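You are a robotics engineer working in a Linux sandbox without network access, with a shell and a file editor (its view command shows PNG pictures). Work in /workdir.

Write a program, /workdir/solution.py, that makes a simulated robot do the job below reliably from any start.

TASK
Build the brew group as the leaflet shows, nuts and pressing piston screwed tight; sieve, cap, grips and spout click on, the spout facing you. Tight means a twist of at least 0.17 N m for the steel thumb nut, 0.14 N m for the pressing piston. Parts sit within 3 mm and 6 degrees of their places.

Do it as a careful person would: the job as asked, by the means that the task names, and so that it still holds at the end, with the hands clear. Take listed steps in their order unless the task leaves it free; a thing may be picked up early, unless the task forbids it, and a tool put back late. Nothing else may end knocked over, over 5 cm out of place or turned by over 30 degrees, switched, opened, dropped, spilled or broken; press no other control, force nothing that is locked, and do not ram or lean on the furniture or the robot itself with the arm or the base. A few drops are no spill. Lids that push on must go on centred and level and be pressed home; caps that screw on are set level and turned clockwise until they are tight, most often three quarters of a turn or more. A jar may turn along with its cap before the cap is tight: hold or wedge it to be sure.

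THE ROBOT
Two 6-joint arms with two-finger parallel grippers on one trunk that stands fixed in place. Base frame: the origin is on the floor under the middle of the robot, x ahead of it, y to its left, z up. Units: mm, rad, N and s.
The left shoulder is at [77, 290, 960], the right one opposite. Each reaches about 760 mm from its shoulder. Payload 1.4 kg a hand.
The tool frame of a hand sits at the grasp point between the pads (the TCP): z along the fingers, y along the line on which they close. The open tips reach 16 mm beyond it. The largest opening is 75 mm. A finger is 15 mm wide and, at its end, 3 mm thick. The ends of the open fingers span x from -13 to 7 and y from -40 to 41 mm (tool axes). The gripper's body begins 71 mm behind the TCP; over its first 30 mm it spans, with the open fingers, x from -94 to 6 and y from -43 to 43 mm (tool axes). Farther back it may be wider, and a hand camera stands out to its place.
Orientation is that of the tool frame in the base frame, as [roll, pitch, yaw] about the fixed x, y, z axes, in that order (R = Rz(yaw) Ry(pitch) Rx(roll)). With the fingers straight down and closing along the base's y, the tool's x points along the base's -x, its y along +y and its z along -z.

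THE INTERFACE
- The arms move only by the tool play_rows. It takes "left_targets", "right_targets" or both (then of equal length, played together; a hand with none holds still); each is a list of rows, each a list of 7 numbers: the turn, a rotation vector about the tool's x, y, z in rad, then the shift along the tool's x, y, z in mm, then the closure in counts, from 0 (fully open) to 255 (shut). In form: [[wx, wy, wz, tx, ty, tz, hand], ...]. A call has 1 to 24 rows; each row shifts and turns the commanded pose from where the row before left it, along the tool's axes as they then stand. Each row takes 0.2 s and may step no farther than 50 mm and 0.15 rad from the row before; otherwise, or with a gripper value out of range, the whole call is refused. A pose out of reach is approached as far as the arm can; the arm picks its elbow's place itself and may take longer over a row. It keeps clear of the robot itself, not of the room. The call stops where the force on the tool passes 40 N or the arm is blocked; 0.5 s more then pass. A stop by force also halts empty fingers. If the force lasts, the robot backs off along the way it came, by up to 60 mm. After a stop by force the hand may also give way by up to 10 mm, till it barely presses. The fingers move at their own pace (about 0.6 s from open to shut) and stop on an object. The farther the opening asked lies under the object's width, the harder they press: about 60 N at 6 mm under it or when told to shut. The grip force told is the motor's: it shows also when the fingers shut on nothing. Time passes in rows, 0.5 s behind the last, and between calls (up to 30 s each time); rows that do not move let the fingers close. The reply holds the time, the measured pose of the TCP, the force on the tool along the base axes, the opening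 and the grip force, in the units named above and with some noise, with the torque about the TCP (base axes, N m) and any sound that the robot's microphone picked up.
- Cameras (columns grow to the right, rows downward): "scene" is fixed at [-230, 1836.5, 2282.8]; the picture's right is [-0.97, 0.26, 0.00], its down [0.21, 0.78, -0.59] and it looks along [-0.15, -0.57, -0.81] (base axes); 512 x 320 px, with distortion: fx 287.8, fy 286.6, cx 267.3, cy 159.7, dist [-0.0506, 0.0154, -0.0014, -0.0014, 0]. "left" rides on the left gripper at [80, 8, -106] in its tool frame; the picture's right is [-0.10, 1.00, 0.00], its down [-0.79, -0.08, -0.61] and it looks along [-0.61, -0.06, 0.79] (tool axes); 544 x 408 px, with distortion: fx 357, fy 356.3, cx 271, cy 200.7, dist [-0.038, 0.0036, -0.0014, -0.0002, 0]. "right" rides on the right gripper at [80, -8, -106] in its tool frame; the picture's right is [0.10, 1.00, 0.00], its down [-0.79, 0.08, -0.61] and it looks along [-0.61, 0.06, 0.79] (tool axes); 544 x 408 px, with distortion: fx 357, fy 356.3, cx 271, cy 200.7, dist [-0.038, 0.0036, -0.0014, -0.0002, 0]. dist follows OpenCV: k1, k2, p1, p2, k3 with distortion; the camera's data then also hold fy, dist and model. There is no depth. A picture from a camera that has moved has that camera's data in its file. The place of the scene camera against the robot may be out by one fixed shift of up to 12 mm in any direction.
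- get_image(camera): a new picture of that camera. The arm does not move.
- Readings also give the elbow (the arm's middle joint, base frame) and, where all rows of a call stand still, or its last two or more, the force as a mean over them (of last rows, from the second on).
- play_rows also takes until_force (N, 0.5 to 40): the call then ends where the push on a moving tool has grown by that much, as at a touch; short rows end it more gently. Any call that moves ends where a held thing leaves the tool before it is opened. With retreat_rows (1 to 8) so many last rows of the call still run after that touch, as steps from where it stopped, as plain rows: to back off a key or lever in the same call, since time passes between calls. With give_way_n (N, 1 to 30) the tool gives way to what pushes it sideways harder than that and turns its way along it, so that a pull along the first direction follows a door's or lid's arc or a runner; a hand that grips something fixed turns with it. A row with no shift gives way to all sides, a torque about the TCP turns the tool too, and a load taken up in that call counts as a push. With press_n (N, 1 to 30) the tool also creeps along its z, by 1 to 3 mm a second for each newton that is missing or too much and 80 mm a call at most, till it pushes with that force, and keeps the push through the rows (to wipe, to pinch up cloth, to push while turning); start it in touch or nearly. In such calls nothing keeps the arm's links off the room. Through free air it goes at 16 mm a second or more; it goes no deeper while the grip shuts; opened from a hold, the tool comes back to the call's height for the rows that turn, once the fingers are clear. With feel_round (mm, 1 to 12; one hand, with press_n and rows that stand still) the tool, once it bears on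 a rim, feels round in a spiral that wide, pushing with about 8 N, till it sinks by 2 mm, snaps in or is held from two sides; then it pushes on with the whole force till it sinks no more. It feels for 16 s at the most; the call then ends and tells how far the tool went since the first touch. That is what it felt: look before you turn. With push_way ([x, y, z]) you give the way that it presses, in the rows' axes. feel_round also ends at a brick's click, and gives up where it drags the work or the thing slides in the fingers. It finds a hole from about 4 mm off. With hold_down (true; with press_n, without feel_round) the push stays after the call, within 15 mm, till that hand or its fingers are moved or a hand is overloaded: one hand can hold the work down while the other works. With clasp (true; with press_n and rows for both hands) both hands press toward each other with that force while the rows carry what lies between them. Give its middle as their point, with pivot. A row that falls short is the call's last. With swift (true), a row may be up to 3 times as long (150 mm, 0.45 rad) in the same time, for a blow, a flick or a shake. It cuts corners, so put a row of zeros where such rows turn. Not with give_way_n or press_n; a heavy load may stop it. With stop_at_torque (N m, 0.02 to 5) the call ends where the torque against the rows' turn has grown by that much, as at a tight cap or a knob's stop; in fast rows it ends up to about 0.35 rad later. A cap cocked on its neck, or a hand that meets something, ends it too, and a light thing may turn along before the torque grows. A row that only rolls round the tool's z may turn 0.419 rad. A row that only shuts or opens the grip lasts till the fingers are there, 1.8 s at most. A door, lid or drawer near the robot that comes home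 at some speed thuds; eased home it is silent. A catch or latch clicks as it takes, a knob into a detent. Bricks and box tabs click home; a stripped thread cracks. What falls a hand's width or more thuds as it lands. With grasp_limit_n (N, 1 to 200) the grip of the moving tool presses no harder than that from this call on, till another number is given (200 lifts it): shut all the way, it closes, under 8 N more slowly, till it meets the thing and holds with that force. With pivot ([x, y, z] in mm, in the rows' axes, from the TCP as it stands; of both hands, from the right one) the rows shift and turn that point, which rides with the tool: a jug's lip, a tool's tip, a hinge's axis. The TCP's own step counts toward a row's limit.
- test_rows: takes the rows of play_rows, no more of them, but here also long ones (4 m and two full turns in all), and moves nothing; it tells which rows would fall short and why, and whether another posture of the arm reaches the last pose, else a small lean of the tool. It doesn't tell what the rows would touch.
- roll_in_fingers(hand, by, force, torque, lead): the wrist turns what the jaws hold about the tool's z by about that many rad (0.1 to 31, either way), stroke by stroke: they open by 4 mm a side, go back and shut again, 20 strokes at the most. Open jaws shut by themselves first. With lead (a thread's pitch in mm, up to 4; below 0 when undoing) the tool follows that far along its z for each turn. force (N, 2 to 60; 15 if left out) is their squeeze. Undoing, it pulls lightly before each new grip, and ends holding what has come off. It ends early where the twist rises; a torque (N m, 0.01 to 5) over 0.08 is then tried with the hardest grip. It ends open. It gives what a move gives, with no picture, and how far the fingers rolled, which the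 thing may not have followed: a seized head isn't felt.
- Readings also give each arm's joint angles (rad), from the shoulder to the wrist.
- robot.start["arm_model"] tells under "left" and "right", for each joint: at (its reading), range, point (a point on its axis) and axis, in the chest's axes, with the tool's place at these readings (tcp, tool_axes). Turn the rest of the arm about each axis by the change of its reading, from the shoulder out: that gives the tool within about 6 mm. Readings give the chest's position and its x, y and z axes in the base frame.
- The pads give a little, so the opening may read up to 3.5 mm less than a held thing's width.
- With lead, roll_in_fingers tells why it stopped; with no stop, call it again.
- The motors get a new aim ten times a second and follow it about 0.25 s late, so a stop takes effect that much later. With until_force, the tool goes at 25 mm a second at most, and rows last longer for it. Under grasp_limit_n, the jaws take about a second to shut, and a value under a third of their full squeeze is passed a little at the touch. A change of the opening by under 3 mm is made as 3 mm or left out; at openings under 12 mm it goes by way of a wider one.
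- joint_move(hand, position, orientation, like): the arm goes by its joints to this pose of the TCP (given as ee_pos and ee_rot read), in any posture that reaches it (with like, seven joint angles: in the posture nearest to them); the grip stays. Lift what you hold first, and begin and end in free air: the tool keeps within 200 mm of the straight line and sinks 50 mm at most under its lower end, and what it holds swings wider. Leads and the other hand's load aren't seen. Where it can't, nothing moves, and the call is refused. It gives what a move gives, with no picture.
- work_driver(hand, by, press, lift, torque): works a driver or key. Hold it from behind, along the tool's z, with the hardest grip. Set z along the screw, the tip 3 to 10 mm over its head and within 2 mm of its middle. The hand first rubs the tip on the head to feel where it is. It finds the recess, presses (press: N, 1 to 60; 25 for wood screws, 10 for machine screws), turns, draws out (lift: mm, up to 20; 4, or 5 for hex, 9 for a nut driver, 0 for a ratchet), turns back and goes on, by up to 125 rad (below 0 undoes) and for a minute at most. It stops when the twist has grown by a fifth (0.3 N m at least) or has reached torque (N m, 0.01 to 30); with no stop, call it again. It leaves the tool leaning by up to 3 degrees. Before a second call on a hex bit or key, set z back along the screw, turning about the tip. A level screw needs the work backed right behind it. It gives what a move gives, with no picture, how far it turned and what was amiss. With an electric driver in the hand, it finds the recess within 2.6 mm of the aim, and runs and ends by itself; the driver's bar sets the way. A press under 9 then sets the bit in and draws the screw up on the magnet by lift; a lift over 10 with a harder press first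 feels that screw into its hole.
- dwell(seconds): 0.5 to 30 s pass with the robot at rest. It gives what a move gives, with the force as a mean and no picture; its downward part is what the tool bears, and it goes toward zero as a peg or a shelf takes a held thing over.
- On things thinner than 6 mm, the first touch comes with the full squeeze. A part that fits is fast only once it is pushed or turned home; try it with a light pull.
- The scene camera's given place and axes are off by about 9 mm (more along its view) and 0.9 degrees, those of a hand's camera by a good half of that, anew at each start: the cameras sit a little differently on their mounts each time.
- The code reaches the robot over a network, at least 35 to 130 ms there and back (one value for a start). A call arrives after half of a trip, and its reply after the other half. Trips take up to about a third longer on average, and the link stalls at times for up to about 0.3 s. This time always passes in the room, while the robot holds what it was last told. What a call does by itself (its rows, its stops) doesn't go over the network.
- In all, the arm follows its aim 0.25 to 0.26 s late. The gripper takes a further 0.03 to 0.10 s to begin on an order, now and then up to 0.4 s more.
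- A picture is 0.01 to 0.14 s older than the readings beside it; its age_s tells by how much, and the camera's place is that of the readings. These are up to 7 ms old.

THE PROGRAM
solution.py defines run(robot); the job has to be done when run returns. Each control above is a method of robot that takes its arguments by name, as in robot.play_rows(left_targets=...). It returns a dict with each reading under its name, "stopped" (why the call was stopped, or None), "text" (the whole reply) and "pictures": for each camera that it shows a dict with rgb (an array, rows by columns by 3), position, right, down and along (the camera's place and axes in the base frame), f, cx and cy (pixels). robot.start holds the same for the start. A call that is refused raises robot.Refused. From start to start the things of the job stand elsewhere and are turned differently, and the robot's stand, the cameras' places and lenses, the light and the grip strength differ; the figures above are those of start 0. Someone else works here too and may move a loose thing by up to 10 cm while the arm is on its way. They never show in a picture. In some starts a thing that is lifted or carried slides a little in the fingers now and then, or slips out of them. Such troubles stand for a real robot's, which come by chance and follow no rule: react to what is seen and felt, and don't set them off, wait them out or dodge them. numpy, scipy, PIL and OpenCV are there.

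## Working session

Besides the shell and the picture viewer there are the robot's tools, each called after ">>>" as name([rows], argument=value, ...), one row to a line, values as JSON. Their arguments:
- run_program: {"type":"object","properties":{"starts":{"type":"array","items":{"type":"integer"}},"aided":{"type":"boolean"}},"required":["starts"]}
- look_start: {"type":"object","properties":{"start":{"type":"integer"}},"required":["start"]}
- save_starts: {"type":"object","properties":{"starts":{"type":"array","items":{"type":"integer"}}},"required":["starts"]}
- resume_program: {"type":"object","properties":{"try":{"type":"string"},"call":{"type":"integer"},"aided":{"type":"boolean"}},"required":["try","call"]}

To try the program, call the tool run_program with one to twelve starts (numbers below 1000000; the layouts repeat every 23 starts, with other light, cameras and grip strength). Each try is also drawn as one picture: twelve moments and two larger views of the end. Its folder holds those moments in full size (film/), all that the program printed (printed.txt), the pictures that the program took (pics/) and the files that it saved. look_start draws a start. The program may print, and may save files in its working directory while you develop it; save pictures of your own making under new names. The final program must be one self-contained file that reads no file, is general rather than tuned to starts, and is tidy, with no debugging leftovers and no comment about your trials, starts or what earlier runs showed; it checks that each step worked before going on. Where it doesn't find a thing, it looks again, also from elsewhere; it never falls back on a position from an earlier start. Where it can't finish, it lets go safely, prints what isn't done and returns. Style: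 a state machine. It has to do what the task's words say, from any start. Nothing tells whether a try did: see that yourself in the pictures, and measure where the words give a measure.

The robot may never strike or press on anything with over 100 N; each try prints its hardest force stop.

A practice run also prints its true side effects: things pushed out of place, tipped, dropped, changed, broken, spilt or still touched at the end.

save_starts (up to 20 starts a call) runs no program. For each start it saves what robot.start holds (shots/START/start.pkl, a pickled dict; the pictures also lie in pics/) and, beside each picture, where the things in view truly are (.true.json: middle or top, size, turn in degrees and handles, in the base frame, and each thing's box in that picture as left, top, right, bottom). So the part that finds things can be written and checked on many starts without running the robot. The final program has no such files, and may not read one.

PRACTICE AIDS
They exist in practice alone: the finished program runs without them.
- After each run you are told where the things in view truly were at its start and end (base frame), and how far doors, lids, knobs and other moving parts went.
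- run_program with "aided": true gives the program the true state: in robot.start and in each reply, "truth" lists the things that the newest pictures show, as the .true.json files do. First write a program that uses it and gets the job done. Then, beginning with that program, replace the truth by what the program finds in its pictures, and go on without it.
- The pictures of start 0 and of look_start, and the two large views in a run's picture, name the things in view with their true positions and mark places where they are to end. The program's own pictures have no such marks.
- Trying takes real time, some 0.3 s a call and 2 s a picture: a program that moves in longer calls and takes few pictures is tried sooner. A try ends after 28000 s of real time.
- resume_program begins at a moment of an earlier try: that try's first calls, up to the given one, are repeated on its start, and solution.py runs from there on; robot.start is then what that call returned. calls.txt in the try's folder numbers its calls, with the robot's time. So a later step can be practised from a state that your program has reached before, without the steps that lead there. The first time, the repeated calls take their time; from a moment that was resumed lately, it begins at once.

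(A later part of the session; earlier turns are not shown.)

```bash
cd /workdir && cat src/i_find.py; cat fitm/grips1.py fitm/grips2.py fitm/plan2.py
```

```text
# ---------------------------------------------------------------- finding things

LYING_FLAT, LYING_ANYHOW = sigmas((5, 5, 0.1), (0.1, 0.1, 12)), sigmas((5, 5, 2), (8, 8, 12))
FOUND = 0.42  # the likeness from which a match counts
NEARBY = np.array([(x, y, 0) for x in range(-8, 9) for y in range(-8, 9) if np.hypot(x, y) < 8.5])
JOLTS = RANDOM.uniform(-6, 6, (400, 3))
IN_HOLDER, TUMBLED = sigmas((2, 2, 0.1), 1), sigmas(5, 14)


def painted(kind, points):
    """Which points of a part bear its telling colour."""
    return points[:, 2] > (31 if kind == "locking pin" else -1)


@functools.cache
def probes(kind, count=48):
    """Points spread evenly over a part's coloured faces."""
    cloud = SOLIDS[kind].cloud[painted(kind, SOLIDS[kind].cloud)]
    chosen, gaps = [], np.linalg.norm(cloud - cloud.mean(0), axis=1) + 1000
    for _ in range(count):
        chosen.append(cloud[gaps.argmax()])
        gaps = np.minimum(gaps, np.linalg.norm(cloud - chosen[-1], axis=1))
    return np.array(chosen)


def colour_bits(kind):
    return sum(1 << list(COLOURS).index(name) for name in PAINT[kind])


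def lean_of(kind, T):
    lean = angle_between(T[:3, 2], Z)
    return min(lean, np.pi - lean) if kind in EITHER_WAY_UP else lean


def likeness(kind, shot, view, item):
    """How well a picture bears out a fitted part (0 to 1), and the number of edge points that tell."""
    edges = view.edges(item, 200)
    if len(edges[0]) < 10:
        return 0.0, 0
    _, pixels, normals = view.traced(item, edges)
    miss, clear = shot.picture.nearest_edges(pixels, normals, 2)
    on_edge = np.average(clear * np.exp(-(miss / 1.2) ** 2), weights=np.where(edges[3], 1, 0.4))
    rim = edges[3] & painted(kind, edges[0])
    if kind == "thumb nut":  # its flank mirrors what lies round it
        rim &= (edges[0] - item.solid.middle) @ chained(item.links)[2, :3] > 2.5
    eye = apply(inv(chained(item.links)), chained(view.camera)[:3, 3])
    beside = edges[0] + 1.5 * edges[2]
    rim[rim] = ~item.solid.hides((2 * beside - eye)[rim], eye)
    inside, outside = shot.colours_at([pixels - 2 * normals, pixels + 2.5 * normals], PAINT[kind])
    return (on_edge + ((inside - outside) * rim).sum() / (rim.sum() + 3)) / 2, len(pixels)


def mean_likeness(kind, item, shots, views):
    """The likeness of a part at the build. There the colour tells nothing of bright metal, and little of a grip in the hand's shade."""
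    def mean(measures):
        scores, counts = np.transpose(measures)
        return scores @ counts / (counts.sum() + 3)

    by_edges = mean([view.support(item, False) for view in views])
    if "light" in PAINT[kind]:
        return by_edges
    with_colour = mean([likeness(kind, shot, view, item) for shot, view in zip(shots, views)])
    return min(by_edges, 2 * with_colour - 0.2) if kind == "grip" else with_colour


def best_move(item, views, moves):
    """Of some small moves of an item, the one that lays it best on the edges of the pictures; and its score."""
    middle, scores, count = apply(chained(item.links), item.solid.middle), np.zeros(len(moves)), 10
    for view in views:
        edges = view.edges(item, 90)
        if len(edges[0]) > 5:
            _, pixels, normals = view.traced(item, edges)
            places = view.picture.project(apply(inv(chained(view.camera)), middle + np.r_[moves, [0 * Z]]))
            field = view.picture.sample((places[:-1] - places[-1])[:, None] + pixels, view.picture.field(1.2))
            scores, count = scores + field.reshape(len(moves), -1) @ doubled(normals).ravel(), count + len(pixels)
    return scores.max() / count, moves[scores.argmax()]


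def fit_anew(kind, item, shots, views, spread):
    """Fits the second link of an item again from the best of many starts, all else held. Tells whether that was clearly better."""
    anchor, link, *rest = item.links
    trial = Shown(item.solid, [Link(anchor.T), link, *rest])
    alone = [View(view.picture, [Link(chained(view.camera))], [trial] + view.in_front_of(item)) for view in views]
    best, starts = (mean_likeness(kind, item, shots, views) + 0.04, None), []
    turns = [RANDOM.choice([0.3, 1]) * RANDOM.uniform(-2, 2, 3) * spread[3:] for _ in range(8 if best[0] > 0.55 else 40)]
    swivels = [angle * DEG * Z for angle in range(0, 360, 6) if kind == "spout" and not rest]
    rolls = [angle * DEG * chained(rest)[:3, 1] for angle in (0, -15, 15, 90, 180, 270)[:6 if rest else 3] if kind == "grip"]
    for vector in rolls or turns + swivels:
        trial.links[1] = Link(link.prior @ pose(R=rot(vector)))
        score, move = best_move(trial, alone, (RANDOM.uniform(-2, 2, (500, 3)) * spread[:3]) @ (anchor.T @ link.prior)[:3, :3].T)
        starts.append((score, pose(move @ anchor.T[:3, :3]) @ trial.links[1].T))
    for _, T in heapq.nlargest(len(rolls) or 2 + len(starts) // 10, starts, first):
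        trial.links[1] = Link(T, 4 * inv(link.information))
        fit(alone, (5, 4, 3, 2, 1.5), 120)
        best = max(best, (mean_likeness(kind, trial, shots, alone), trial.links[1].T), key=first)
    if best[1] is not None:
        trace('  anew', kind, best[0], offset(link.T, best[1]) * [1, 1, 1, 57, 57, 57])
        link.T = link.prior = best[1]
    return best[1] is not None


def fit_thing(kind, T, shots, others, spread, reaches=(6, 5, 4, 3, 2, 1.5), riders=()):
    """Fits a part near a pose to some pictures, with the things that ride on it. Gives its likeness and pose."""
    middle, things = apply(T, SOLIDS[kind].middle), [Thing(kind, np.eye(4)), *riders]
    place = Link(pose(middle), spread)
    items = [Shown(thing.solid, [place, Link(pose(-middle) @ T @ thing.T)]) for thing in things]
    views = [shot.view(items + shot.screens(others, middle, SOLIDS[kind].radius), Link(shot.tool, sigmas(0.25, 0.02)))
             for shot in shots]
    fit(views, reaches, 160)
    scores, counts, distances = np.transpose([(*likeness(thing.kind, shot, view, item), np.linalg.norm(shot.camera[:3, 3] - middle))
                                              for shot, view in zip(shots, views) for thing, item in zip(things, items)])
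    counts *= (300 / distances) ** 2
    return scores @ counts / (counts.sum() + 10), chained(items[0].links)


def fit_by_colour(kind, T, shots):
    """Draws a large part from afar onto the outline of its colour."""
    item = Shown(SOLIDS[kind], [Link(pose(T[:3, 3]), LYING_FLAT), Link(pose(R=T[:3, :3]))])
    views = [shot.view([item]) for shot in shots]
    for shot, view in zip(shots, views):
        view.picture = ColourPicture(shot, PAINT[kind], {"table", "wood"} - {*PAINT[kind]})
    fit(views, (30, 30, 20, 20, 12, 12, 7), 160)
    return chained(item.links)


def label_contrast(T, shots):
    """How much print the pictures show where the base, in this pose, has its label."""
    points = apply(T, list(itertools.product(np.arange(-80, -12.0), (-55, -53, -51, -49), [10.4])))
    contrasts = []
    for shot in shots:
        seen = (shot.at(points, shot.free) > 0) & ~shot.view([Thing("base", T).shown()]).hidden(points)
        if seen.mean() > 0.4:
            grey = shot.at(points[seen], shot.picture.smooth).mean(1)
            contrasts.append(np.ptp(np.percentile(grey, (20, 80))) / grey.mean())
    return np.median(contrasts) if contrasts else 0.1


def refit_base(T, shots, others, riders):
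    """Likeness and pose of the base near a pose."""
    starts = [fit_by_colour("base", T, shots), *[T @ turn(Z, yaw * DEG) for yaw in (0, -9, 9)]]
    return max((fit_thing("base", T, shots, others, LYING_FLAT, (12, 9, 7, 5, 3, 2, 1.5), riders) for T in starts), key=first)


class Search:
    """Looks for things in a set of pictures: by their colours first, then by their edges."""

    def __init__(self, bench, shots, known):
        self.bench, self.shots, self.known, self.votes = bench, shots, [], {}
        self.ours = {shot: shot.free & ~on_plan(bench.foreign, shot.floor_points(4)).repeat(4, 0).repeat(4, 1) for shot in shots}
        self.taken = {shot: np.zeros(shot.free.shape, np.uint16) for shot in shots}
        for thing in known:
            self.add(thing)

    def add(self, thing):
        """Marks where a known thing, with its colours, covers the pictures."""
        self.known.append(thing)
        for shot in self.shots:
            self.taken[shot][shot.covered_by(thing)] |= colour_bits(thing.kind)

    def seek(self, kind):
        """Notes for each pixel how much it speaks for a kind of part, and how much it tells at all."""
        for shot, ours in self.ours.items():
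            colour = sum(shot.palette[name] for name in PAINT[kind]) * ours * (self.taken[shot] & colour_bits(kind) == 0)
            self.votes[shot] = np.dstack([colour, np.maximum(colour, ours * np.uint8(np.where(self.taken[shot], 50, 255)))])

    def evidence(self, points, shots):
        """The share of the pictures that show the colour sought at each point."""
        votes = sum(np.float32(shot.at(points, self.votes[shot])) for shot in shots)
        return votes[..., 0] / (votes[..., 1] + 75)

    def best_shots(self, point, radius, most=4):
        """Near and clear views of a place from different sides; none unless there are two."""
        points = point + 0.5 * radius * np.array(list(itertools.product((-1, 0, 1), (-1, 0, 1), [0])))
        ways = np.array([shot.camera[:3, 3] - point for shot in self.shots])
        worth = np.array([shot.at(points, self.votes[shot])[:, 1].mean() / 255 for shot in self.shots]) / np.linalg.norm(ways, axis=1)
        chosen = []
        while len(chosen) < most and worth.max() > 1 / 1500:
            chosen.append(worth.argmax())
            worth *= (0.5 + np.linalg.norm(unit(ways) - unit(ways[chosen[-1]]), axis=1)).clip(0, 1)
            worth[chosen] = 0
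        return [self.shots[k] for k in chosen if len(chosen) > 1]

    def spots(self, kind, count, near, within, height):
        """Where the colour of a part is densest, up to a height."""
        solid, ground = SOLIDS[kind], self.bench.ground(PLAN)[..., None] - TABLE
        levels = [self.evidence(PLAN + (ground + z) * Z, self.shots) for z in np.arange(7, np.clip(height, 8, 60), 13)]
        density = cv2.GaussianBlur(sum(np.power(levels, 3)), (0, 0), np.median(solid.half) / 1.5 / CELL)
        density[self.bench.foreign | ~IN_REACH | (np.linalg.norm(PLAN[..., :2] - near[:2], axis=2) > within)] = 0
        for _ in range(count):
            peak = np.unravel_index(density.argmax(), density.shape)
            if density[peak] > 0.015:
                yield PLAN[peak] + ground[peak] * Z
            density[np.linalg.norm(PLAN - PLAN[peak], axis=2) < solid.radius + 10] = 0

    def best_cover(self, kind, T, reach, yaws, shots):
        """Of the poses round T, the one that covers most of the colour sought."""
        points = apply(T, probes(kind))
        centre, span = points.mean(0), np.linspace(-reach, reach, 5)
        moves = np.array([shift(x, y) @ pose(centre) for x in span for y in span])[:, None]
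        moves = (moves @ np.array([turn(Z, yaw * DEG) @ pose(-centre) for yaw in yaws])).reshape(-1, 4, 4)
        cover = (self.evidence(points @ moves[:, :3, :3].transpose(0, 2, 1) + moves[:, None, :3, 3], shots) ** 2).mean(1)
        return cover.max(), moves[cover.argmax()] @ T

    def guesses(self, kind, spot, shots):
        """The likeliest poses near a spot, over all the ways that a part can lie."""
        radius, found = SOLIDS[kind].radius, []
        around = spot + radius * np.array(list(itertools.product(*[np.linspace(-0.6, 0.6, 9)] * 2, [0])))
        levels = np.arange(self.bench.ground(around).min(), 757, 7.7) if self.bench.uneven(around) else spot[2:]
        for rest in rests(kind):
            yaws = np.arange(0, 360 / len(symmetries(kind)) if abs(rest[2, 2]) > 0.99 else 360, 15)
            centred = pose((spot - apply(rest, probes(kind)).mean(0)) * [1, 1, 0]) @ rest
            for sector, level in itertools.product(np.array_split(yaws, -(-len(yaws) // 12)), levels):
                _, T = self.best_cover(kind, shift(z=level) @ centred, 3 + radius / 4, sector, shots)
                cover, T = self.best_cover(kind, T, 1 + radius / 12, (-5, 0, 5), shots)
                found.append((cover * (1 - 0.06 * lean_of(kind, T)), T))
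        found.sort(key=first, reverse=True)
        return [T for cover, T in found[:6] if cover > max(0.06, 0.75 * found[0][0])]

    def fitted(self, kind, T, shots):
        """A guess fitted as it lies flat, or as it leans where there is something to lean on."""
        reaches = (6, 5, 4, 3, 2, 1.5)
        if SOLIDS[kind].radius > 50:
            T, reaches = fit_by_colour(kind, T, shots), (9, 7) + reaches
        else:
            thing = Thing(kind, T)
            views = [shot.view(shot.screens(self.known, thing.middle, thing.solid.radius)) for shot in shots]
            T, reaches = pose(best_move(thing.shown(), views, NEARBY)[1]) @ T, reaches[1:]
        score, T = fit_thing(kind, T, shots, self.known, LYING_FLAT, reaches)
        points = apply(T, SOLIDS[kind].cloud)
        if kind != "base" and self.bench.uneven(points):
            aside = [0 * X, 5 * X, -5 * X, 5 * Y, -5 * Y] if SOLIDS[kind].radius > 50 else [0 * X]
            starts = [T] + [self.bench.dropped(kind, pose(move) @ T) for move in aside]
            leaning = max((fit_thing(kind, T, shots, self.known, LYING_ANYHOW, (6, 6) + reaches) for T in starts), key=first)
            score, T = leaning if leaning[0] > score + 0.03 else (score, T)
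        elif abs(points[:, 2].min() - self.bench.ground(points).min()) > 4:
            score -= 0.3
        return score - 0.03 * lean_of(kind, T) * (kind != "locking pin"), T

    def tumbled(self, kind, spot, shots):
        """Fits from the best of many poses near a spot, for a part that may lie anyhow and on anything."""
        radius, starts = SOLIDS[kind].radius, []
        views = [shot.view(shot.screens(self.known, spot, radius)) for shot in shots]
        for k, rest in zip(range(300), itertools.cycle(rests(kind))):
            T = turn(Z, RANDOM.uniform(0, 2 * np.pi)) @ pose(R=rot(RANDOM.normal(0, 0.3, 3) * (k >= 130))) @ rest
            T = pose((spot - apply(T, probes(kind)).mean(0)) * [1, 1, 0]) @ T
            cloud = apply(T, SOLIDS[kind].extremes)
            T = shift(z=spot[2] - cloud[:, 2].min() + RANDOM.uniform(-8 * (spot[2] > TABLE), 12) * (k >= 130)) @ T
            _, T = self.best_cover(kind, T, 3 + radius / 3, [0], shots)
            score, move = best_move(Thing(kind, T).shown(), views, JOLTS if k >= 130 else NEARBY)
            starts.append((score * self.evidence(apply(T, probes(kind)) + move, shots).mean(), pose(move) @ T))
        for _, T in heapq.nlargest(6, starts, first):
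            score, T = fit_thing(kind, T, shots, self.known, TUMBLED, (7, 6, 5, 4, 3, 2, 1.5))
            cloud = apply(T, SOLIDS[kind].cloud)
            height = (cloud[:, 2] - self.bench.ground(cloud)).min()
            gaps = [thing.solid.distance(apply(inv(thing.T), cloud[::4])).min() for thing in self.known]
            yield score - 0.05 - 0.3 * (abs(min(height, *gaps)) > 4), T

    def find(self, kind, near=np.zeros(3), within=2000, hint=None):
        """The likeness and pose of the best match for a part: in its holder, near a hint, at rest, or else tumbled."""
        self.seek(kind)
        solid, best = SOLIDS[kind], (0.0, None)
        for T in self.bench.racked(kind):
            middle = apply(T, solid.middle)
            shots = self.best_shots(middle, solid.radius)
            vacant = all(np.linalg.norm(thing.middle - middle) > 15 for thing in self.known)
            if shots and vacant and np.linalg.norm((middle - near)[:2]) < within:
                score, T = fit_thing(kind, T, shots, self.known, IN_HOLDER)
                best = max(best, (score + 0.15, T), key=first)
        if hint is not None and best[0] < 0.55 and (shots := self.best_shots(apply(hint, solid.middle), solid.radius)):
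            best = max(best, self.fitted(kind, hint, shots), key=first)
        for thorough, count, height, enough in ((False, 7, 2 * solid.half[2], 0.55), (True, 3, 2 * solid.radius + 12, FOUND)):
            for spot in self.spots(kind, count, near, within, height) if best[0] < enough else ():
                if best[0] < enough + 0.05 and (shots := self.best_shots(spot + solid.radius / 3 * Z, solid.radius)):
                    fits = self.tumbled(kind, spot, shots) if thorough else [self.fitted(kind, T, shots) for T in self.guesses(kind, spot, shots)]
                    fits = list(fits); trace('     ', kind, spot, len(shots), [(round(s, 2), round(lean_of(kind, T) / DEG)) for s, T in fits], level=2)
                    best = max([best, *fits], key=first)
        return self.side_up(*best) if kind == "grip" and best[0] > 0.25 else best

    def side_up(self, score, T):
        """Tells which side of a grip is up: all four give much the same outline."""
        middle = SOLIDS["grip"].middle
        shots = self.best_shots(apply(T, middle), SOLIDS["grip"].radius)
        rolled = [T @ pose(middle) @ turn(Y, angle * DEG) @ pose(-middle) for angle in range(0, 360, 90) if shots]
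        fits = [fit_thing("grip", start, shots, self.known, sigmas(2, 4), (4, 3, 2, 1.5)) for start in rolled]
        best = max(fits, key=lambda found: found[0] - 0.02 * (found[1][2, 2] < -0.5), default=(score, T))
        return max(score, best[0]), best[1]


exec(open('tools/dev.py').read())
Thing.__setstate__ = lambda s, d: s.__dict__.update(d, solid=SOLIDS[d['kind']])
data=pickle.load(open('/tmp/grips.pkl','rb')); ims=[]
for run,c,j,S in data:
    if c[0]!='bench': continue
    for s in S: s.picture.smooth=cv2.GaussianBlur(s.picture.rgb.astype(np.float32),(0,0),0.6)
    w=j.worker; th=min((t for t in w.loose if t.kind=='grip'),key=lambda t:np.linalg.norm(t.middle-c[3])); others=[t for t in w.bench.things if t is not th]
    sc,T=Search(w.bench,S,others).find('grip',th.middle,60,th.T); out=[]
    for k in range(4):
        Tk=T@shift(z=7.3)@turn(Y,k*np.pi/2)@shift(z=-7.3); s2,Tk=fit_thing('grip',Tk,S,others,sigmas(2,4),(4,3,2,1.5))
        it=Thing('grip',Tk).shown(); V=[s.view([it],Link(s.tool,sigmas(.5,.02))) for s in S]; fit(V,(3,2,1.5),160)
        out.append((lean_of('grip',Tk)/DEG,s2,np.mean([grip_marks(v,it) for v in V]),V,it))
    out.sort(key=first); b=max(out,key=lambda o:o[1]+.5*o[2])
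    print(run[2:],c[1],c[5],'was',c[4],'now %.0f %.2f |'%(lean_of('grip',T)/DEG,sc),'  '.join('%3.0f %.2f %.2f'%o[:3] for o in out),'->',round(b[0]))
    if 'tilt 0' not in c[5]: ims+=[overlay(v,crop=b[4],pad=12,size=170,text='%d %.0f'%(c[1],b[0])) for v in b[3]]
sheet(ims,10)
exec(open('tools/dev.py').read())
Thing.__setstate__ = lambda s, d: s.__dict__.update(d, solid=SOLIDS[d['kind']])
data=pickle.load(open('/tmp/grips.pkl','rb')); ims=[]; VERBOSE=0
def trace_views(*a): pass
def fit_anew(kind,item,shots,views,spread):
    anchor,link,rest=item.links; out=[]
    trial=Shown(item.solid,[Link(anchor.T),link,rest])
    alone=[View(v.picture,[Link(chained(v.camera))],[trial]+v.in_front_of(item)) for v in views]
    for a in (0,90,180,270,20,-20,35,-35,55,-55):
        best=None
        T0=link.prior@rest.T@shift(z=7.3)@turn(Y,a*DEG)@shift(z=-7.3)@inv(rest.T); trial.links[1]=Link(T0)
        _,move=best_move(trial,alone,(RANDOM.uniform(-2,2,(500,3))*spread[:3])@(anchor.T@link.prior)[:3,:3].T)
        for T in (T0,pose(move@anchor.T[:3,:3])@T0):
            trial.links[1]=Link(T,4*inv(link.information)); fit(alone,(5,4,3,2,1.5),120)
            sup,cnt=np.transpose([v.support(trial,False) for v in alone])
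            r=(mean_likeness(kind,trial,shots,alone),sup@cnt/(cnt.sum()+3),max(grip_marks(v,trial) for v in alone))
            if best is None or r[0]+r[1]>best[0]+best[1]: best=r
        out.append(best)
    out=np.array(out); print(tag,'|'.join('%2.0f %2.0f %2.0f'%tuple(100*o) for o in out),' best',[(0,90,180,270,20,-20,35,-35,55,-55)[k] for k in (out[:,0].argmax(),out[:,1].argmax(),(out@[1,1,.3]).argmax())])
    return False
for run,c,j,S in data:
    if c[0]!='hand' or c[1] in (988,1040): continue
    for s in S: s.picture.smooth=cv2.GaussianBlur(s.picture.rgb.astype(np.float32),(0,0),0.6); s.arm.q,s.arm.slack,s.arm.width=s.q,s.slack,s.width
    tag='%s %4d %8s'%(run[2:3]+run[9:],c[1],c[5]); j.worker.measure(S,j.move.arm)
import sys; exec(open('/workdir/tools/devrun.py').read())
SC=pickle.load(open('/workdir/fitm/scenes.pkl','rb'))
def scene(st):
    d=SC[st]; arms=[]
    for h,e,m in d['arms']:
        a=Arm.__new__(Arm); a.hand,a.mount,a.held,a.width,a.slack=h,m,None,75,np.zeros(6); a.calibrate(e); a.q=parking(a); arms.append(a)
    b=Bench.__new__(Bench); b.__dict__.update(d['maps']); b.boards=[Thing(*t) for t in d['boards']]; b.things=[Thing(*t) for t in d['things']]
    b.holders=np.concatenate([apply(x.T,HOLDERS[x.kind].cloud) for x in b.boards]); b.near_edge=np.median(PLAN[(b.room[:,abs(PLAN[0,:,1])<100]>0).argmax(0),0,0])
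    w=Worker.__new__(Worker); w.arms,w.bench,w.base,w.built=arms,b,b.things[0],{}
    j=Job.__new__(Job); j.worker,j.steps,j.state=w,list(STEPS),'fetch'; return j
def d(m):
    if m is None: return 'NONE'
    return f"{m.cost:.1f}{m.arm.hand[0]} p{angle_between(m.pick[:3,2],-Z)/DEG:.0f}/{angle_between((m.goal@m.grasp.T)[:3,2],-Z)/DEG:.0f} w{m.grasp.width:.0f}+{m.opening-m.grasp.width:.0f}"
def land(th,goal,bench):
    up=goal[2,:3]
    c=[u for r in rests(th.kind) for u in alike(th.kind,r)[:,2,:3]] if th.kind in NOT_ROUND else [(r@S_)[2,:3]*f for r in rests(th.kind) for S_ in symmetries(th.kind,360) for f in ([[1,1,1],[1,-1,-1]] if th.kind in EITHER_WAY_UP else [1])]
    u=max(c,key=lambda u:u@up); mid=apply(goal,th.solid.middle); th.T=pose(mid,swing(goal[:3,:3]@u,Z))@pose(-mid)@goal; th.T=shift(z=(bench.ground(th.cloud)-th.cloud[:,2]).max())@th.T
def plan(j,th): return j.handling(th).next_move()
def clear(j,st):
    w=j.worker; j.state='clear_way'
    for th in w.loose:
        c=th.cloud
        if (j.lane(c)<np.where(w.bench.ground(c)>TABLE,0,145)).any():
            t0=time.time(); m=j.handling(th).detour(j.lane(PLAN)>190+th.solid.radius); o=f'{st} cw {th.kind[:7]} {th.middle[:2].round()} L{lean_of(th.kind,th.T)/DEG:.0f} {d(m)}'
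            if m: land(th,m.goal,w.bench)
            if __name__=='__main__': print(o,f'>L{lean_of(th.kind,th.T)/DEG:.0f} {time.time()-t0:.0f}s')
    j.state='fetch'; w.move_build(j.stand(j.steps[0]))
def solve(j,th,most=5):
    o=f'{th.kind[:7]} {th.middle[:2].round().astype(int).tolist()} L{lean_of(th.kind,th.T)/DEG:.0f}:'; t0=time.time()
    for n in range(most):
        m,direct=plan(j,th); o+=' '+d(m)
        if m is None or direct: break
        land(th,m.goal,j.worker.bench); o+=f'>L{lean_of(th.kind,th.T)/DEG:.0f}'
    return direct,n,m,o+f' {time.time()-t0:.0f}s'+('' if direct else ' FAIL')
def advance(j,th):
    w=j.worker; st=j.steps.pop(0)
    if th is None: th=Thing(st.kind,None); w.bench.things.append(th)
    th.T=w.base.T@st.seat; w.built[th]=st
    if j.steps: w.move_build(j.stand(j.steps[0]))
def upto(st,kind):
    j=scene(st); w=j.worker; clear(j,st)
    while j.steps[0].kind!=kind: advance(j,next((t for t in w.loose if t.kind==j.steps[0].kind),None))
    return j,[t for t in w.loose if t.kind==kind]
if __name__=='__main__':
  for st in map(int,sys.argv[1:]):
    j=scene(st); w=j.worker; clear(j,st)
    while j.steps:
        th=min((t for t in w.loose if t.kind==j.steps[0].kind),key=lambda t:np.linalg.norm(t.middle-w.base.middle),default=None)
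        if th is None: print(st,'missing',j.steps[0].kind)
        else:
            ok,n,m,o=solve(j,th)
            if not ok or n or m.cost>3: print(st,o,flush=True)
        advance(j,th)
```

```bash
cd /workdir && grep -h tighten runs/030_start*/out.txt | cut -c1-130 | head -60; cat tools/dev.py | head -60; sed -n 285,300p src/f_arm.py; grep -n HAND_BALLS src/c1_gripper.py
```

```text
 565   tighten -20.9 [-0.8, 1.8, -2.4, 1.8, 0.7, -26.6] [0.11, -0.28, 0.04] 23.8
 566   tighten -23.1 [-0.5, 0.8, -0.8, -1.3, 2.2, -24.4] [0.04, -0.32, 0.03] 23.8
 594   tighten -14.0 [-1.3, 0.8, -0.4, 0.5, 1.5, -33.4] [0.11, -0.31, 0.1] 23.5
 595   tighten -17.0 [-2.4, 0.5, -1.3, 0.3, 3.3, -30.4] [0.11, -0.33, 0.08] 23.5
 601   tighten -9.0 [-1.1, 1.7, -2.1, 2.1, 0.6, -38.5] [0.12, -0.25, 0.17] 23.8
 602   tighten -12.1 [-5.5, 0.1, 0.2, -1.9, 4.7, -50.3] [0.12, -0.33, 0.26] 23.8
 603   tighten -13.9 [-4.2, -0.1, -0.2, -0.2, 3.4, -48.5] [0.14, -0.25, 0.27] 23.8
 614   tighten -7.9 [-3.2, 0.9, -1.5, 1.8, 3.4, -39.5] [0.22, -0.34, 0.23] 23.8
 615   tighten -11.0 [-2.8, 0.7, -1.4, 1.9, 3.0, -51.4] [0.13, -0.27, 0.3] 23.8
 680   tighten -21.0 [-1.1, 1.5, -1.3, 0.1, 2.4, -26.5] [0.03, -0.24, 0.02] 23.5
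 681   tighten -28.0 [-3.0, 0.7, -1.7, -0.2, 3.9, -19.4] [0.05, -0.35, 0.05] 23.5
 709   tighten -14.2 [-1.8, 1.7, -2.2, 2.1, 1.7, -33.2] [0.06, -0.28, 0.13] 23.8
 710   tighten -13.0 [-3.8, 0.4, -0.6, -0.2, 4.1, -34.4] [0.04, -0.33, 0.13] 23.8
 716   tighten -7.2 [-1.1, 2.3, -2.5, 3.1, 2.0, -40.3] [0.0, -0.3, 0.22] 22.2
 717   tighten -10.8 [-4.2, 1.2, -2.4, 1.7, 3.0, -51.6] [-0.11, -0.21, 0.28] 22.2
 783   tighten -7.2 [-1.9, 1.8, -1.9, 2.2, 1.2, -37.3] [0.04, -0.08, 0.29] 26.8
 784   tighten -9.9 [-3.3, -0.0, -0.5, -0.5, 3.0, -49.6] [0.11, -0.36, 0.29] 26.8
 531   tighten -21.0 [0.6, 0.2, -0.0, -0.2, -0.3, -26.5] [0.07, -0.28, 0.02] 23.6
 532   tighten -24.0 [-2.0, 0.0, 0.3, -1.8, -0.1, -23.5] [0.09, -0.34, 0.04] 23.6
 563   tighten -7.1 [1.1, 1.0, -0.1, 0.6, -2.5, -40.4] [0.13, -0.15, 0.2] 23.6
 564   tighten -12.9 [-4.6, 0.1, -0.3, -0.3, -0.3, -49.6] [0.1, -0.21, 0.3] 23.5
 565   tighten -14.0 [-6.4, 0.1, -0.1, -0.2, 1.3, -48.5] [0.1, -0.19, 0.28] 23.5
 576   tighten -8.1 [-1.2, -1.1, -0.8, 0.6, -0.6, -39.4] [0.18, 0.12, 0.22] 23.6
 577   tighten -13.0 [-4.6, 0.0, 0.0, 2.0, 0.9, -49.5] [0.32, 0.24, 0.28] 23.6
 578   tighten -12.0 [-5.9, -0.1, -0.3, 1.8, 0.1, -50.5] [0.28, 0.17, 0.31] 23.6
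 653   tighten -26.0 [1.8, 1.2, -0.7, -0.1, -0.7, -21.5] [0.05, -0.17, 0.06] 22.3
 654   tighten -25.9 [-2.5, -0.1, -0.0, -3.0, 1.0, -21.6] [0.0, -0.12, 0.07] 22.3
 686   tighten -7.1 [-0.2, 0.8, 1.1, -0.1, -1.1, -40.4] [0.08, -0.27, 0.29] 23.8
 687   tighten -11.9 [-4.8, 0.4, 0.1, -0.2, -0.6, -50.6] [0.03, -0.19, 0.29] 23.8
 742   tighten -5.0 [-0.0, 1.1, -0.2, 1.7, -1.3, -39.5] [0.05, -0.07, 0.19] 26.7
 743   tighten -11.1 [-4.1, -0.2, 0.4, -1.4, 0.4, -48.4] [0.08, -0.3, 0.26] 26.7
 556   tighten -23.0 [-1.2, 1.1, -0.5, 0.1, 1.1, -24.5] [0.12, -0.41, 0.07] 23.5
 557   tighten -19.2 [-1.4, 0.5, -1.0, -1.4, 1.3, -28.3] [0.14, -0.47, 0.05] 23.5
 589   tighten -9.0 [-1.1, 1.2, -1.1, 1.6, 0.7, -38.5] [0.11, -0.18, 0.19] 23.8
 590   tighten -9.1 [-5.2, 0.6, -0.8, 0.6, 3.2, -53.4] [0.17, -0.31, 0.29] 23.8
 655   tighten -26.0 [-0.3, 1.3, -1.2, -0.1, 0.8, -21.5] [0.1, -0.36, 0.06] 23.5
 656   tighten -23.9 [-1.3, -0.1, -0.6, -2.6, 0.9, -23.6] [0.09, -0.35, 0.07] 23.5
 687   tighten -9.0 [-0.9, 1.8, -0.2, 0.9, 0.7, -38.5] [0.04, -0.36, 0.22] 22.1
 688   tighten -13.9 [-4.0, 0.0, -0.1, -1.1, 1.7, -48.6] [-0.03, -0.53, 0.28] 22.1
 689   tighten -12.2 [-5.0, 0.2, -0.9, -1.1, 0.9, -50.3] [-0.14, -0.47, 0.3] 22.1
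 701   tighten -9.0 [0.5, 2.5, -1.4, 3.2, 2.3, -38.5] [0.16, -0.05, 0.24] 22.1
 702   tighten -10.9 [-3.8, -0.5, 0.9, -0.8, 0.4, -51.5] [0.14, -0.09, 0.36] 22.1
 760   tighten -6.0 [-2.2, -0.4, -0.2, 2.1, 2.0, -38.5] [-0.03, 0.04, 0.31] 26.5
 761   tighten -1.0 [-4.3, 0.0, -0.0, -0.1, -0.2, -58.4] [0.01, 0.04, 0.42] 26.5
 622   tighten -25.9 [-0.0, 1.5, -1.8, 0.6, 2.2, -21.5] [-0.02, -0.37, 0.05] 23.8
 623   tighten -22.2 [-0.6, 0.4, -0.7, -2.0, 0.6, -25.3] [-0.09, -0.37, 0.06] 23.8
 651   tighten -17.0 [0.1, 0.7, -0.5, 0.1, 1.1, -30.4] [0.0, -0.22, 0.1] 23.8
 652   tighten -16.9 [-2.2, 1.0, -1.1, -0.4, 1.6, -30.6] [-0.06, -0.29, 0.13] 23.8
 658   tighten -9.0 [-0.5, -1.1, 0.3, -0.3, 1.3, -38.4] [0.27, 0.15, 0.2] 23.8
 659   tighten -10.0 [-5.0, 0.2, -0.2, 1.7, 1.9, -52.4] [0.21, 0.11, 0.29] 23.8
 723   tighten -23.0 [-0.4, 1.0, -0.1, -1.4, -0.5, -24.5] [0.36, -0.12, 0.04] 23.8
 724   tighten -24.0 [-1.1, -0.0, -0.5, -2.5, -1.2, -23.5] [0.36, -0.13, 0.03] 23.8
 756   tighten -7.2 [0.8, 0.1, -1.7, 1.1, -3.6, -40.3] [-0.07, 0.19, 0.17] 23.5
 757   tighten -9.9 [-5.6, -0.1, 0.3, 0.4, -1.5, -52.6] [-0.1, 0.26, 0.32] 23.5
 811   tighten -6.0 [0.1, 1.9, -2.0, 2.5, 0.4, -38.5] [-0.01, 0.04, 0.25] 26.5
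 812   tighten -13.9 [-4.6, 0.1, 0.0, -0.0, 2.9, -45.5] [-0.03, -0.01, 0.26] 26.5
 813   tighten -12.0 [-4.6, 0.3, -0.5, 1.1, 1.5, -47.4] [0.02, -0.02, 0.29] 26.5
 819   tighten -8.8 [0.4, -0.4, 0.3, 0.6, -0.3, -35.6] [0.05, 0.0, 0.25] 26.8
 820   tighten -4.0 [-4.2, -0.0, 0.1, 0.2, 1.5, -55.5] [0.13, 0.18, 0.39] 26.8
 535   tighten -24.1 [-1.4, 0.5, 1.1, -1.2, -0.7, -23.4] [-0.03, -0.26, 0.08] 23.8
"""dev helpers: loads src/*.py into one namespace"""
import os
os.environ.setdefault('OMP_NUM_THREADS','1'); os.environ.setdefault('OPENBLAS_NUM_THREADS','1')
import glob,pickle,json,time,sys
for _f in sorted(glob.glob('/workdir/src/*.py')): exec(compile(open(_f).read(),_f,'exec'))
np.set_printoptions(suppress=True,linewidth=170,precision=2)
def camT(d): return pose(d['position'],Rotation.from_matrix(np.c_[d['right'],d['down'],d['along']]).as_matrix())
def toolT(s,h): return pose(s[h+'_ee_pos'],Rotation.from_euler('xyz',s[h+'_ee_rot']).as_matrix())
def overlay(view,sc=2,crop=None,items=None,gamma=0.7,pad=25,size=None,text=None):
    im=(255*(view.picture.rgb[...,::-1]/255.)**gamma).astype(np.uint8); P=[]
    for it in (items if items is not None else [i for i in view.shown if i.weight]):
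        e=view.edges(it,3000)
        if len(e[0]): P.append((view.traced(it,e)[1],e[3]))
    x0,y0,x1,y1=0,0,544,408
    if crop is not None:
        c=view.picture.project(apply(inv(chained(view.camera))@chained(crop.links),crop.solid.extremes)).clip(0,[544,408])
        m=(c.min(0)+c.max(0))/2; r=int(max(np.ptp(c,axis=0))/2+pad); x0,y0=int(m[0]-r),int(m[1]-r); x1,y1=x0+2*r,y0+2*r
        im=cv2.copyMakeBorder(im,400,400,400,400,0)[y0+400:y1+400,x0+400:x1+400]
        if size: sc=size/(2*r)
    im=cv2.resize(im,(round((x1-x0)*sc),round((y1-y0)*sc)),interpolation=cv2.INTER_CUBIC)
    for px,rim in P:
        for p,r in zip(((px-[x0,y0]+0.5)*sc).astype(int),rim):
            if 0<=p[0]<im.shape[1] and 0<=p[1]<im.shape[0]: im[p[1]:p[1]+1+(sc>2.5),p[0]:p[0]+1+(sc>2.5)]=(0,255,0) if r else (255,0,255)
    im=im[::-1,::-1].copy()
    if text: cv2.putText(im,text,(3,13),0,0.45,(0,0,0),3); cv2.putText(im,text,(3,13),0,0.45,(0,255,255),1)
    return im
def sheet(ims,cols,name='/workdir/pics/a.png'):
    ims=list(ims)
    while len(ims)%cols: ims.append(ims[0]*0)
    cv2.imwrite(name,np.vstack([np.hstack(ims[i:i+cols]) for i in range(0,len(ims),cols)]))
def load(run):
    _,pics,start=pickle.load(open(f'/workdir/runs/{run}/log.pkl','rb')); truth={}
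    for r in [start]+pics:
        for t in r['truth']: truth.setdefault(t['name'],{})[tuple(t['centre'])]=t
    return pics,start,{k:list(v.values()) for k,v in truth.items()}
def truthT(t): return shift(*t['centre'][:2],t['foot_top_z'][0])@turn(Z,t['yaw']*DEG)
def coarse(view,link,reach=48,rolls=(-6,-4,-2,0,2,4,6),step=3):
    """turn the camera link so that the edges match"""
    best=None; T0=link.T.copy(); E=[(it,view.edges(it,150)) for it in view.shown if it.weight]
    for r in rolls:
        link.T=T0@turn(Z,r*DEG)
        tr=[view.traced(it,e) for it,e in E if len(e[0])]
        if not tr: link.T=T0; return 0
        px=np.concatenate([t[1] for t in tr]); n=np.concatenate([t[2] for t in tr])
        s,sc=view.best_shift(px,n,reach,step)
        if best is None or sc>best[0]:
            a,b=view.picture.rays([px.mean(0),px.mean(0)+s]); best=sc,link.T@pose(R=swing(b,a))
    link.T=best[1]; return best[0]
def fit_params(build,P,free,views,items,rounds=(3,2,2,1.5,1.5,1.5),psig=1.0):
    """joint fit of shape parameters and links; items: Shown objects that use build(P)"""
    for reach in rounds:
        S=build(P)
        for it in items: it.solid=S
        Sp=[build({**P,k:P[k]+0.01}) for k in free]
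        links={id(l):l for v in views for it in v.shown if it.weight for l in v.camera+it.links if l.information is not None}
        slots={k:slice(6*i,6*i+6) for i,k in enumerate(links)}; n=6*len(links); N=n+len(free)
        H=np.zeros((N,N)); g=np.zeros(N); H[n:,n:]=np.eye(len(free))/psig**2*5; tot=[]
        for k,l in links.items(): H[slots[k],slots[k]]+=l.information; g[slots[k]]+=l.information@offset(l.T,l.prior)
        for v in views:
            for it in v.shown:
        lag = np.sign(rates) * (abs(rates) > 0.25) * arm.resistance(arm.q)[1]
        efforts = np.r_[np.linspace(0.2, 0.4, 10 if stir else 1), 0.45, 0.6, 0.8, np.ones(7 if stir else 3), 0.7, 0.4, 0.15, 0]
        angles = np.arange(len(efforts)) * 0.9
        stirs = stir * np.interp(angles, (0, 9, 17, 20), (0.5, 1, 1.2, 0))
        forces = np.c_[stirs * np.cos(angles), stirs * np.sin(angles), -force * efforts] @ swing(Z, axis).T
        self.play(arm, [arm.at_ease + lag + arm.pushing(arm.q, force, apply(arm.tool, point)) for force in forces])

    def look(self, arm):
        return Shot(Picture(self.robot.get_image(camera=arm.hand)["pictures"][arm.hand]), arm)

    def grip(self, arm, width, force=200):
        """Opens the fingers to a width, or with a width of zero shuts them with a force."""
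        return self.play(arm, [], width, grasp_limit_n=force)


48:HAND_BALLS = np.array([(-44, 0, -125, 45), (-44, 0, -75, 72), (-12, 0, -15, 48), (88, 0, -117, 35), (35, 0, -117, 25)], float)
```

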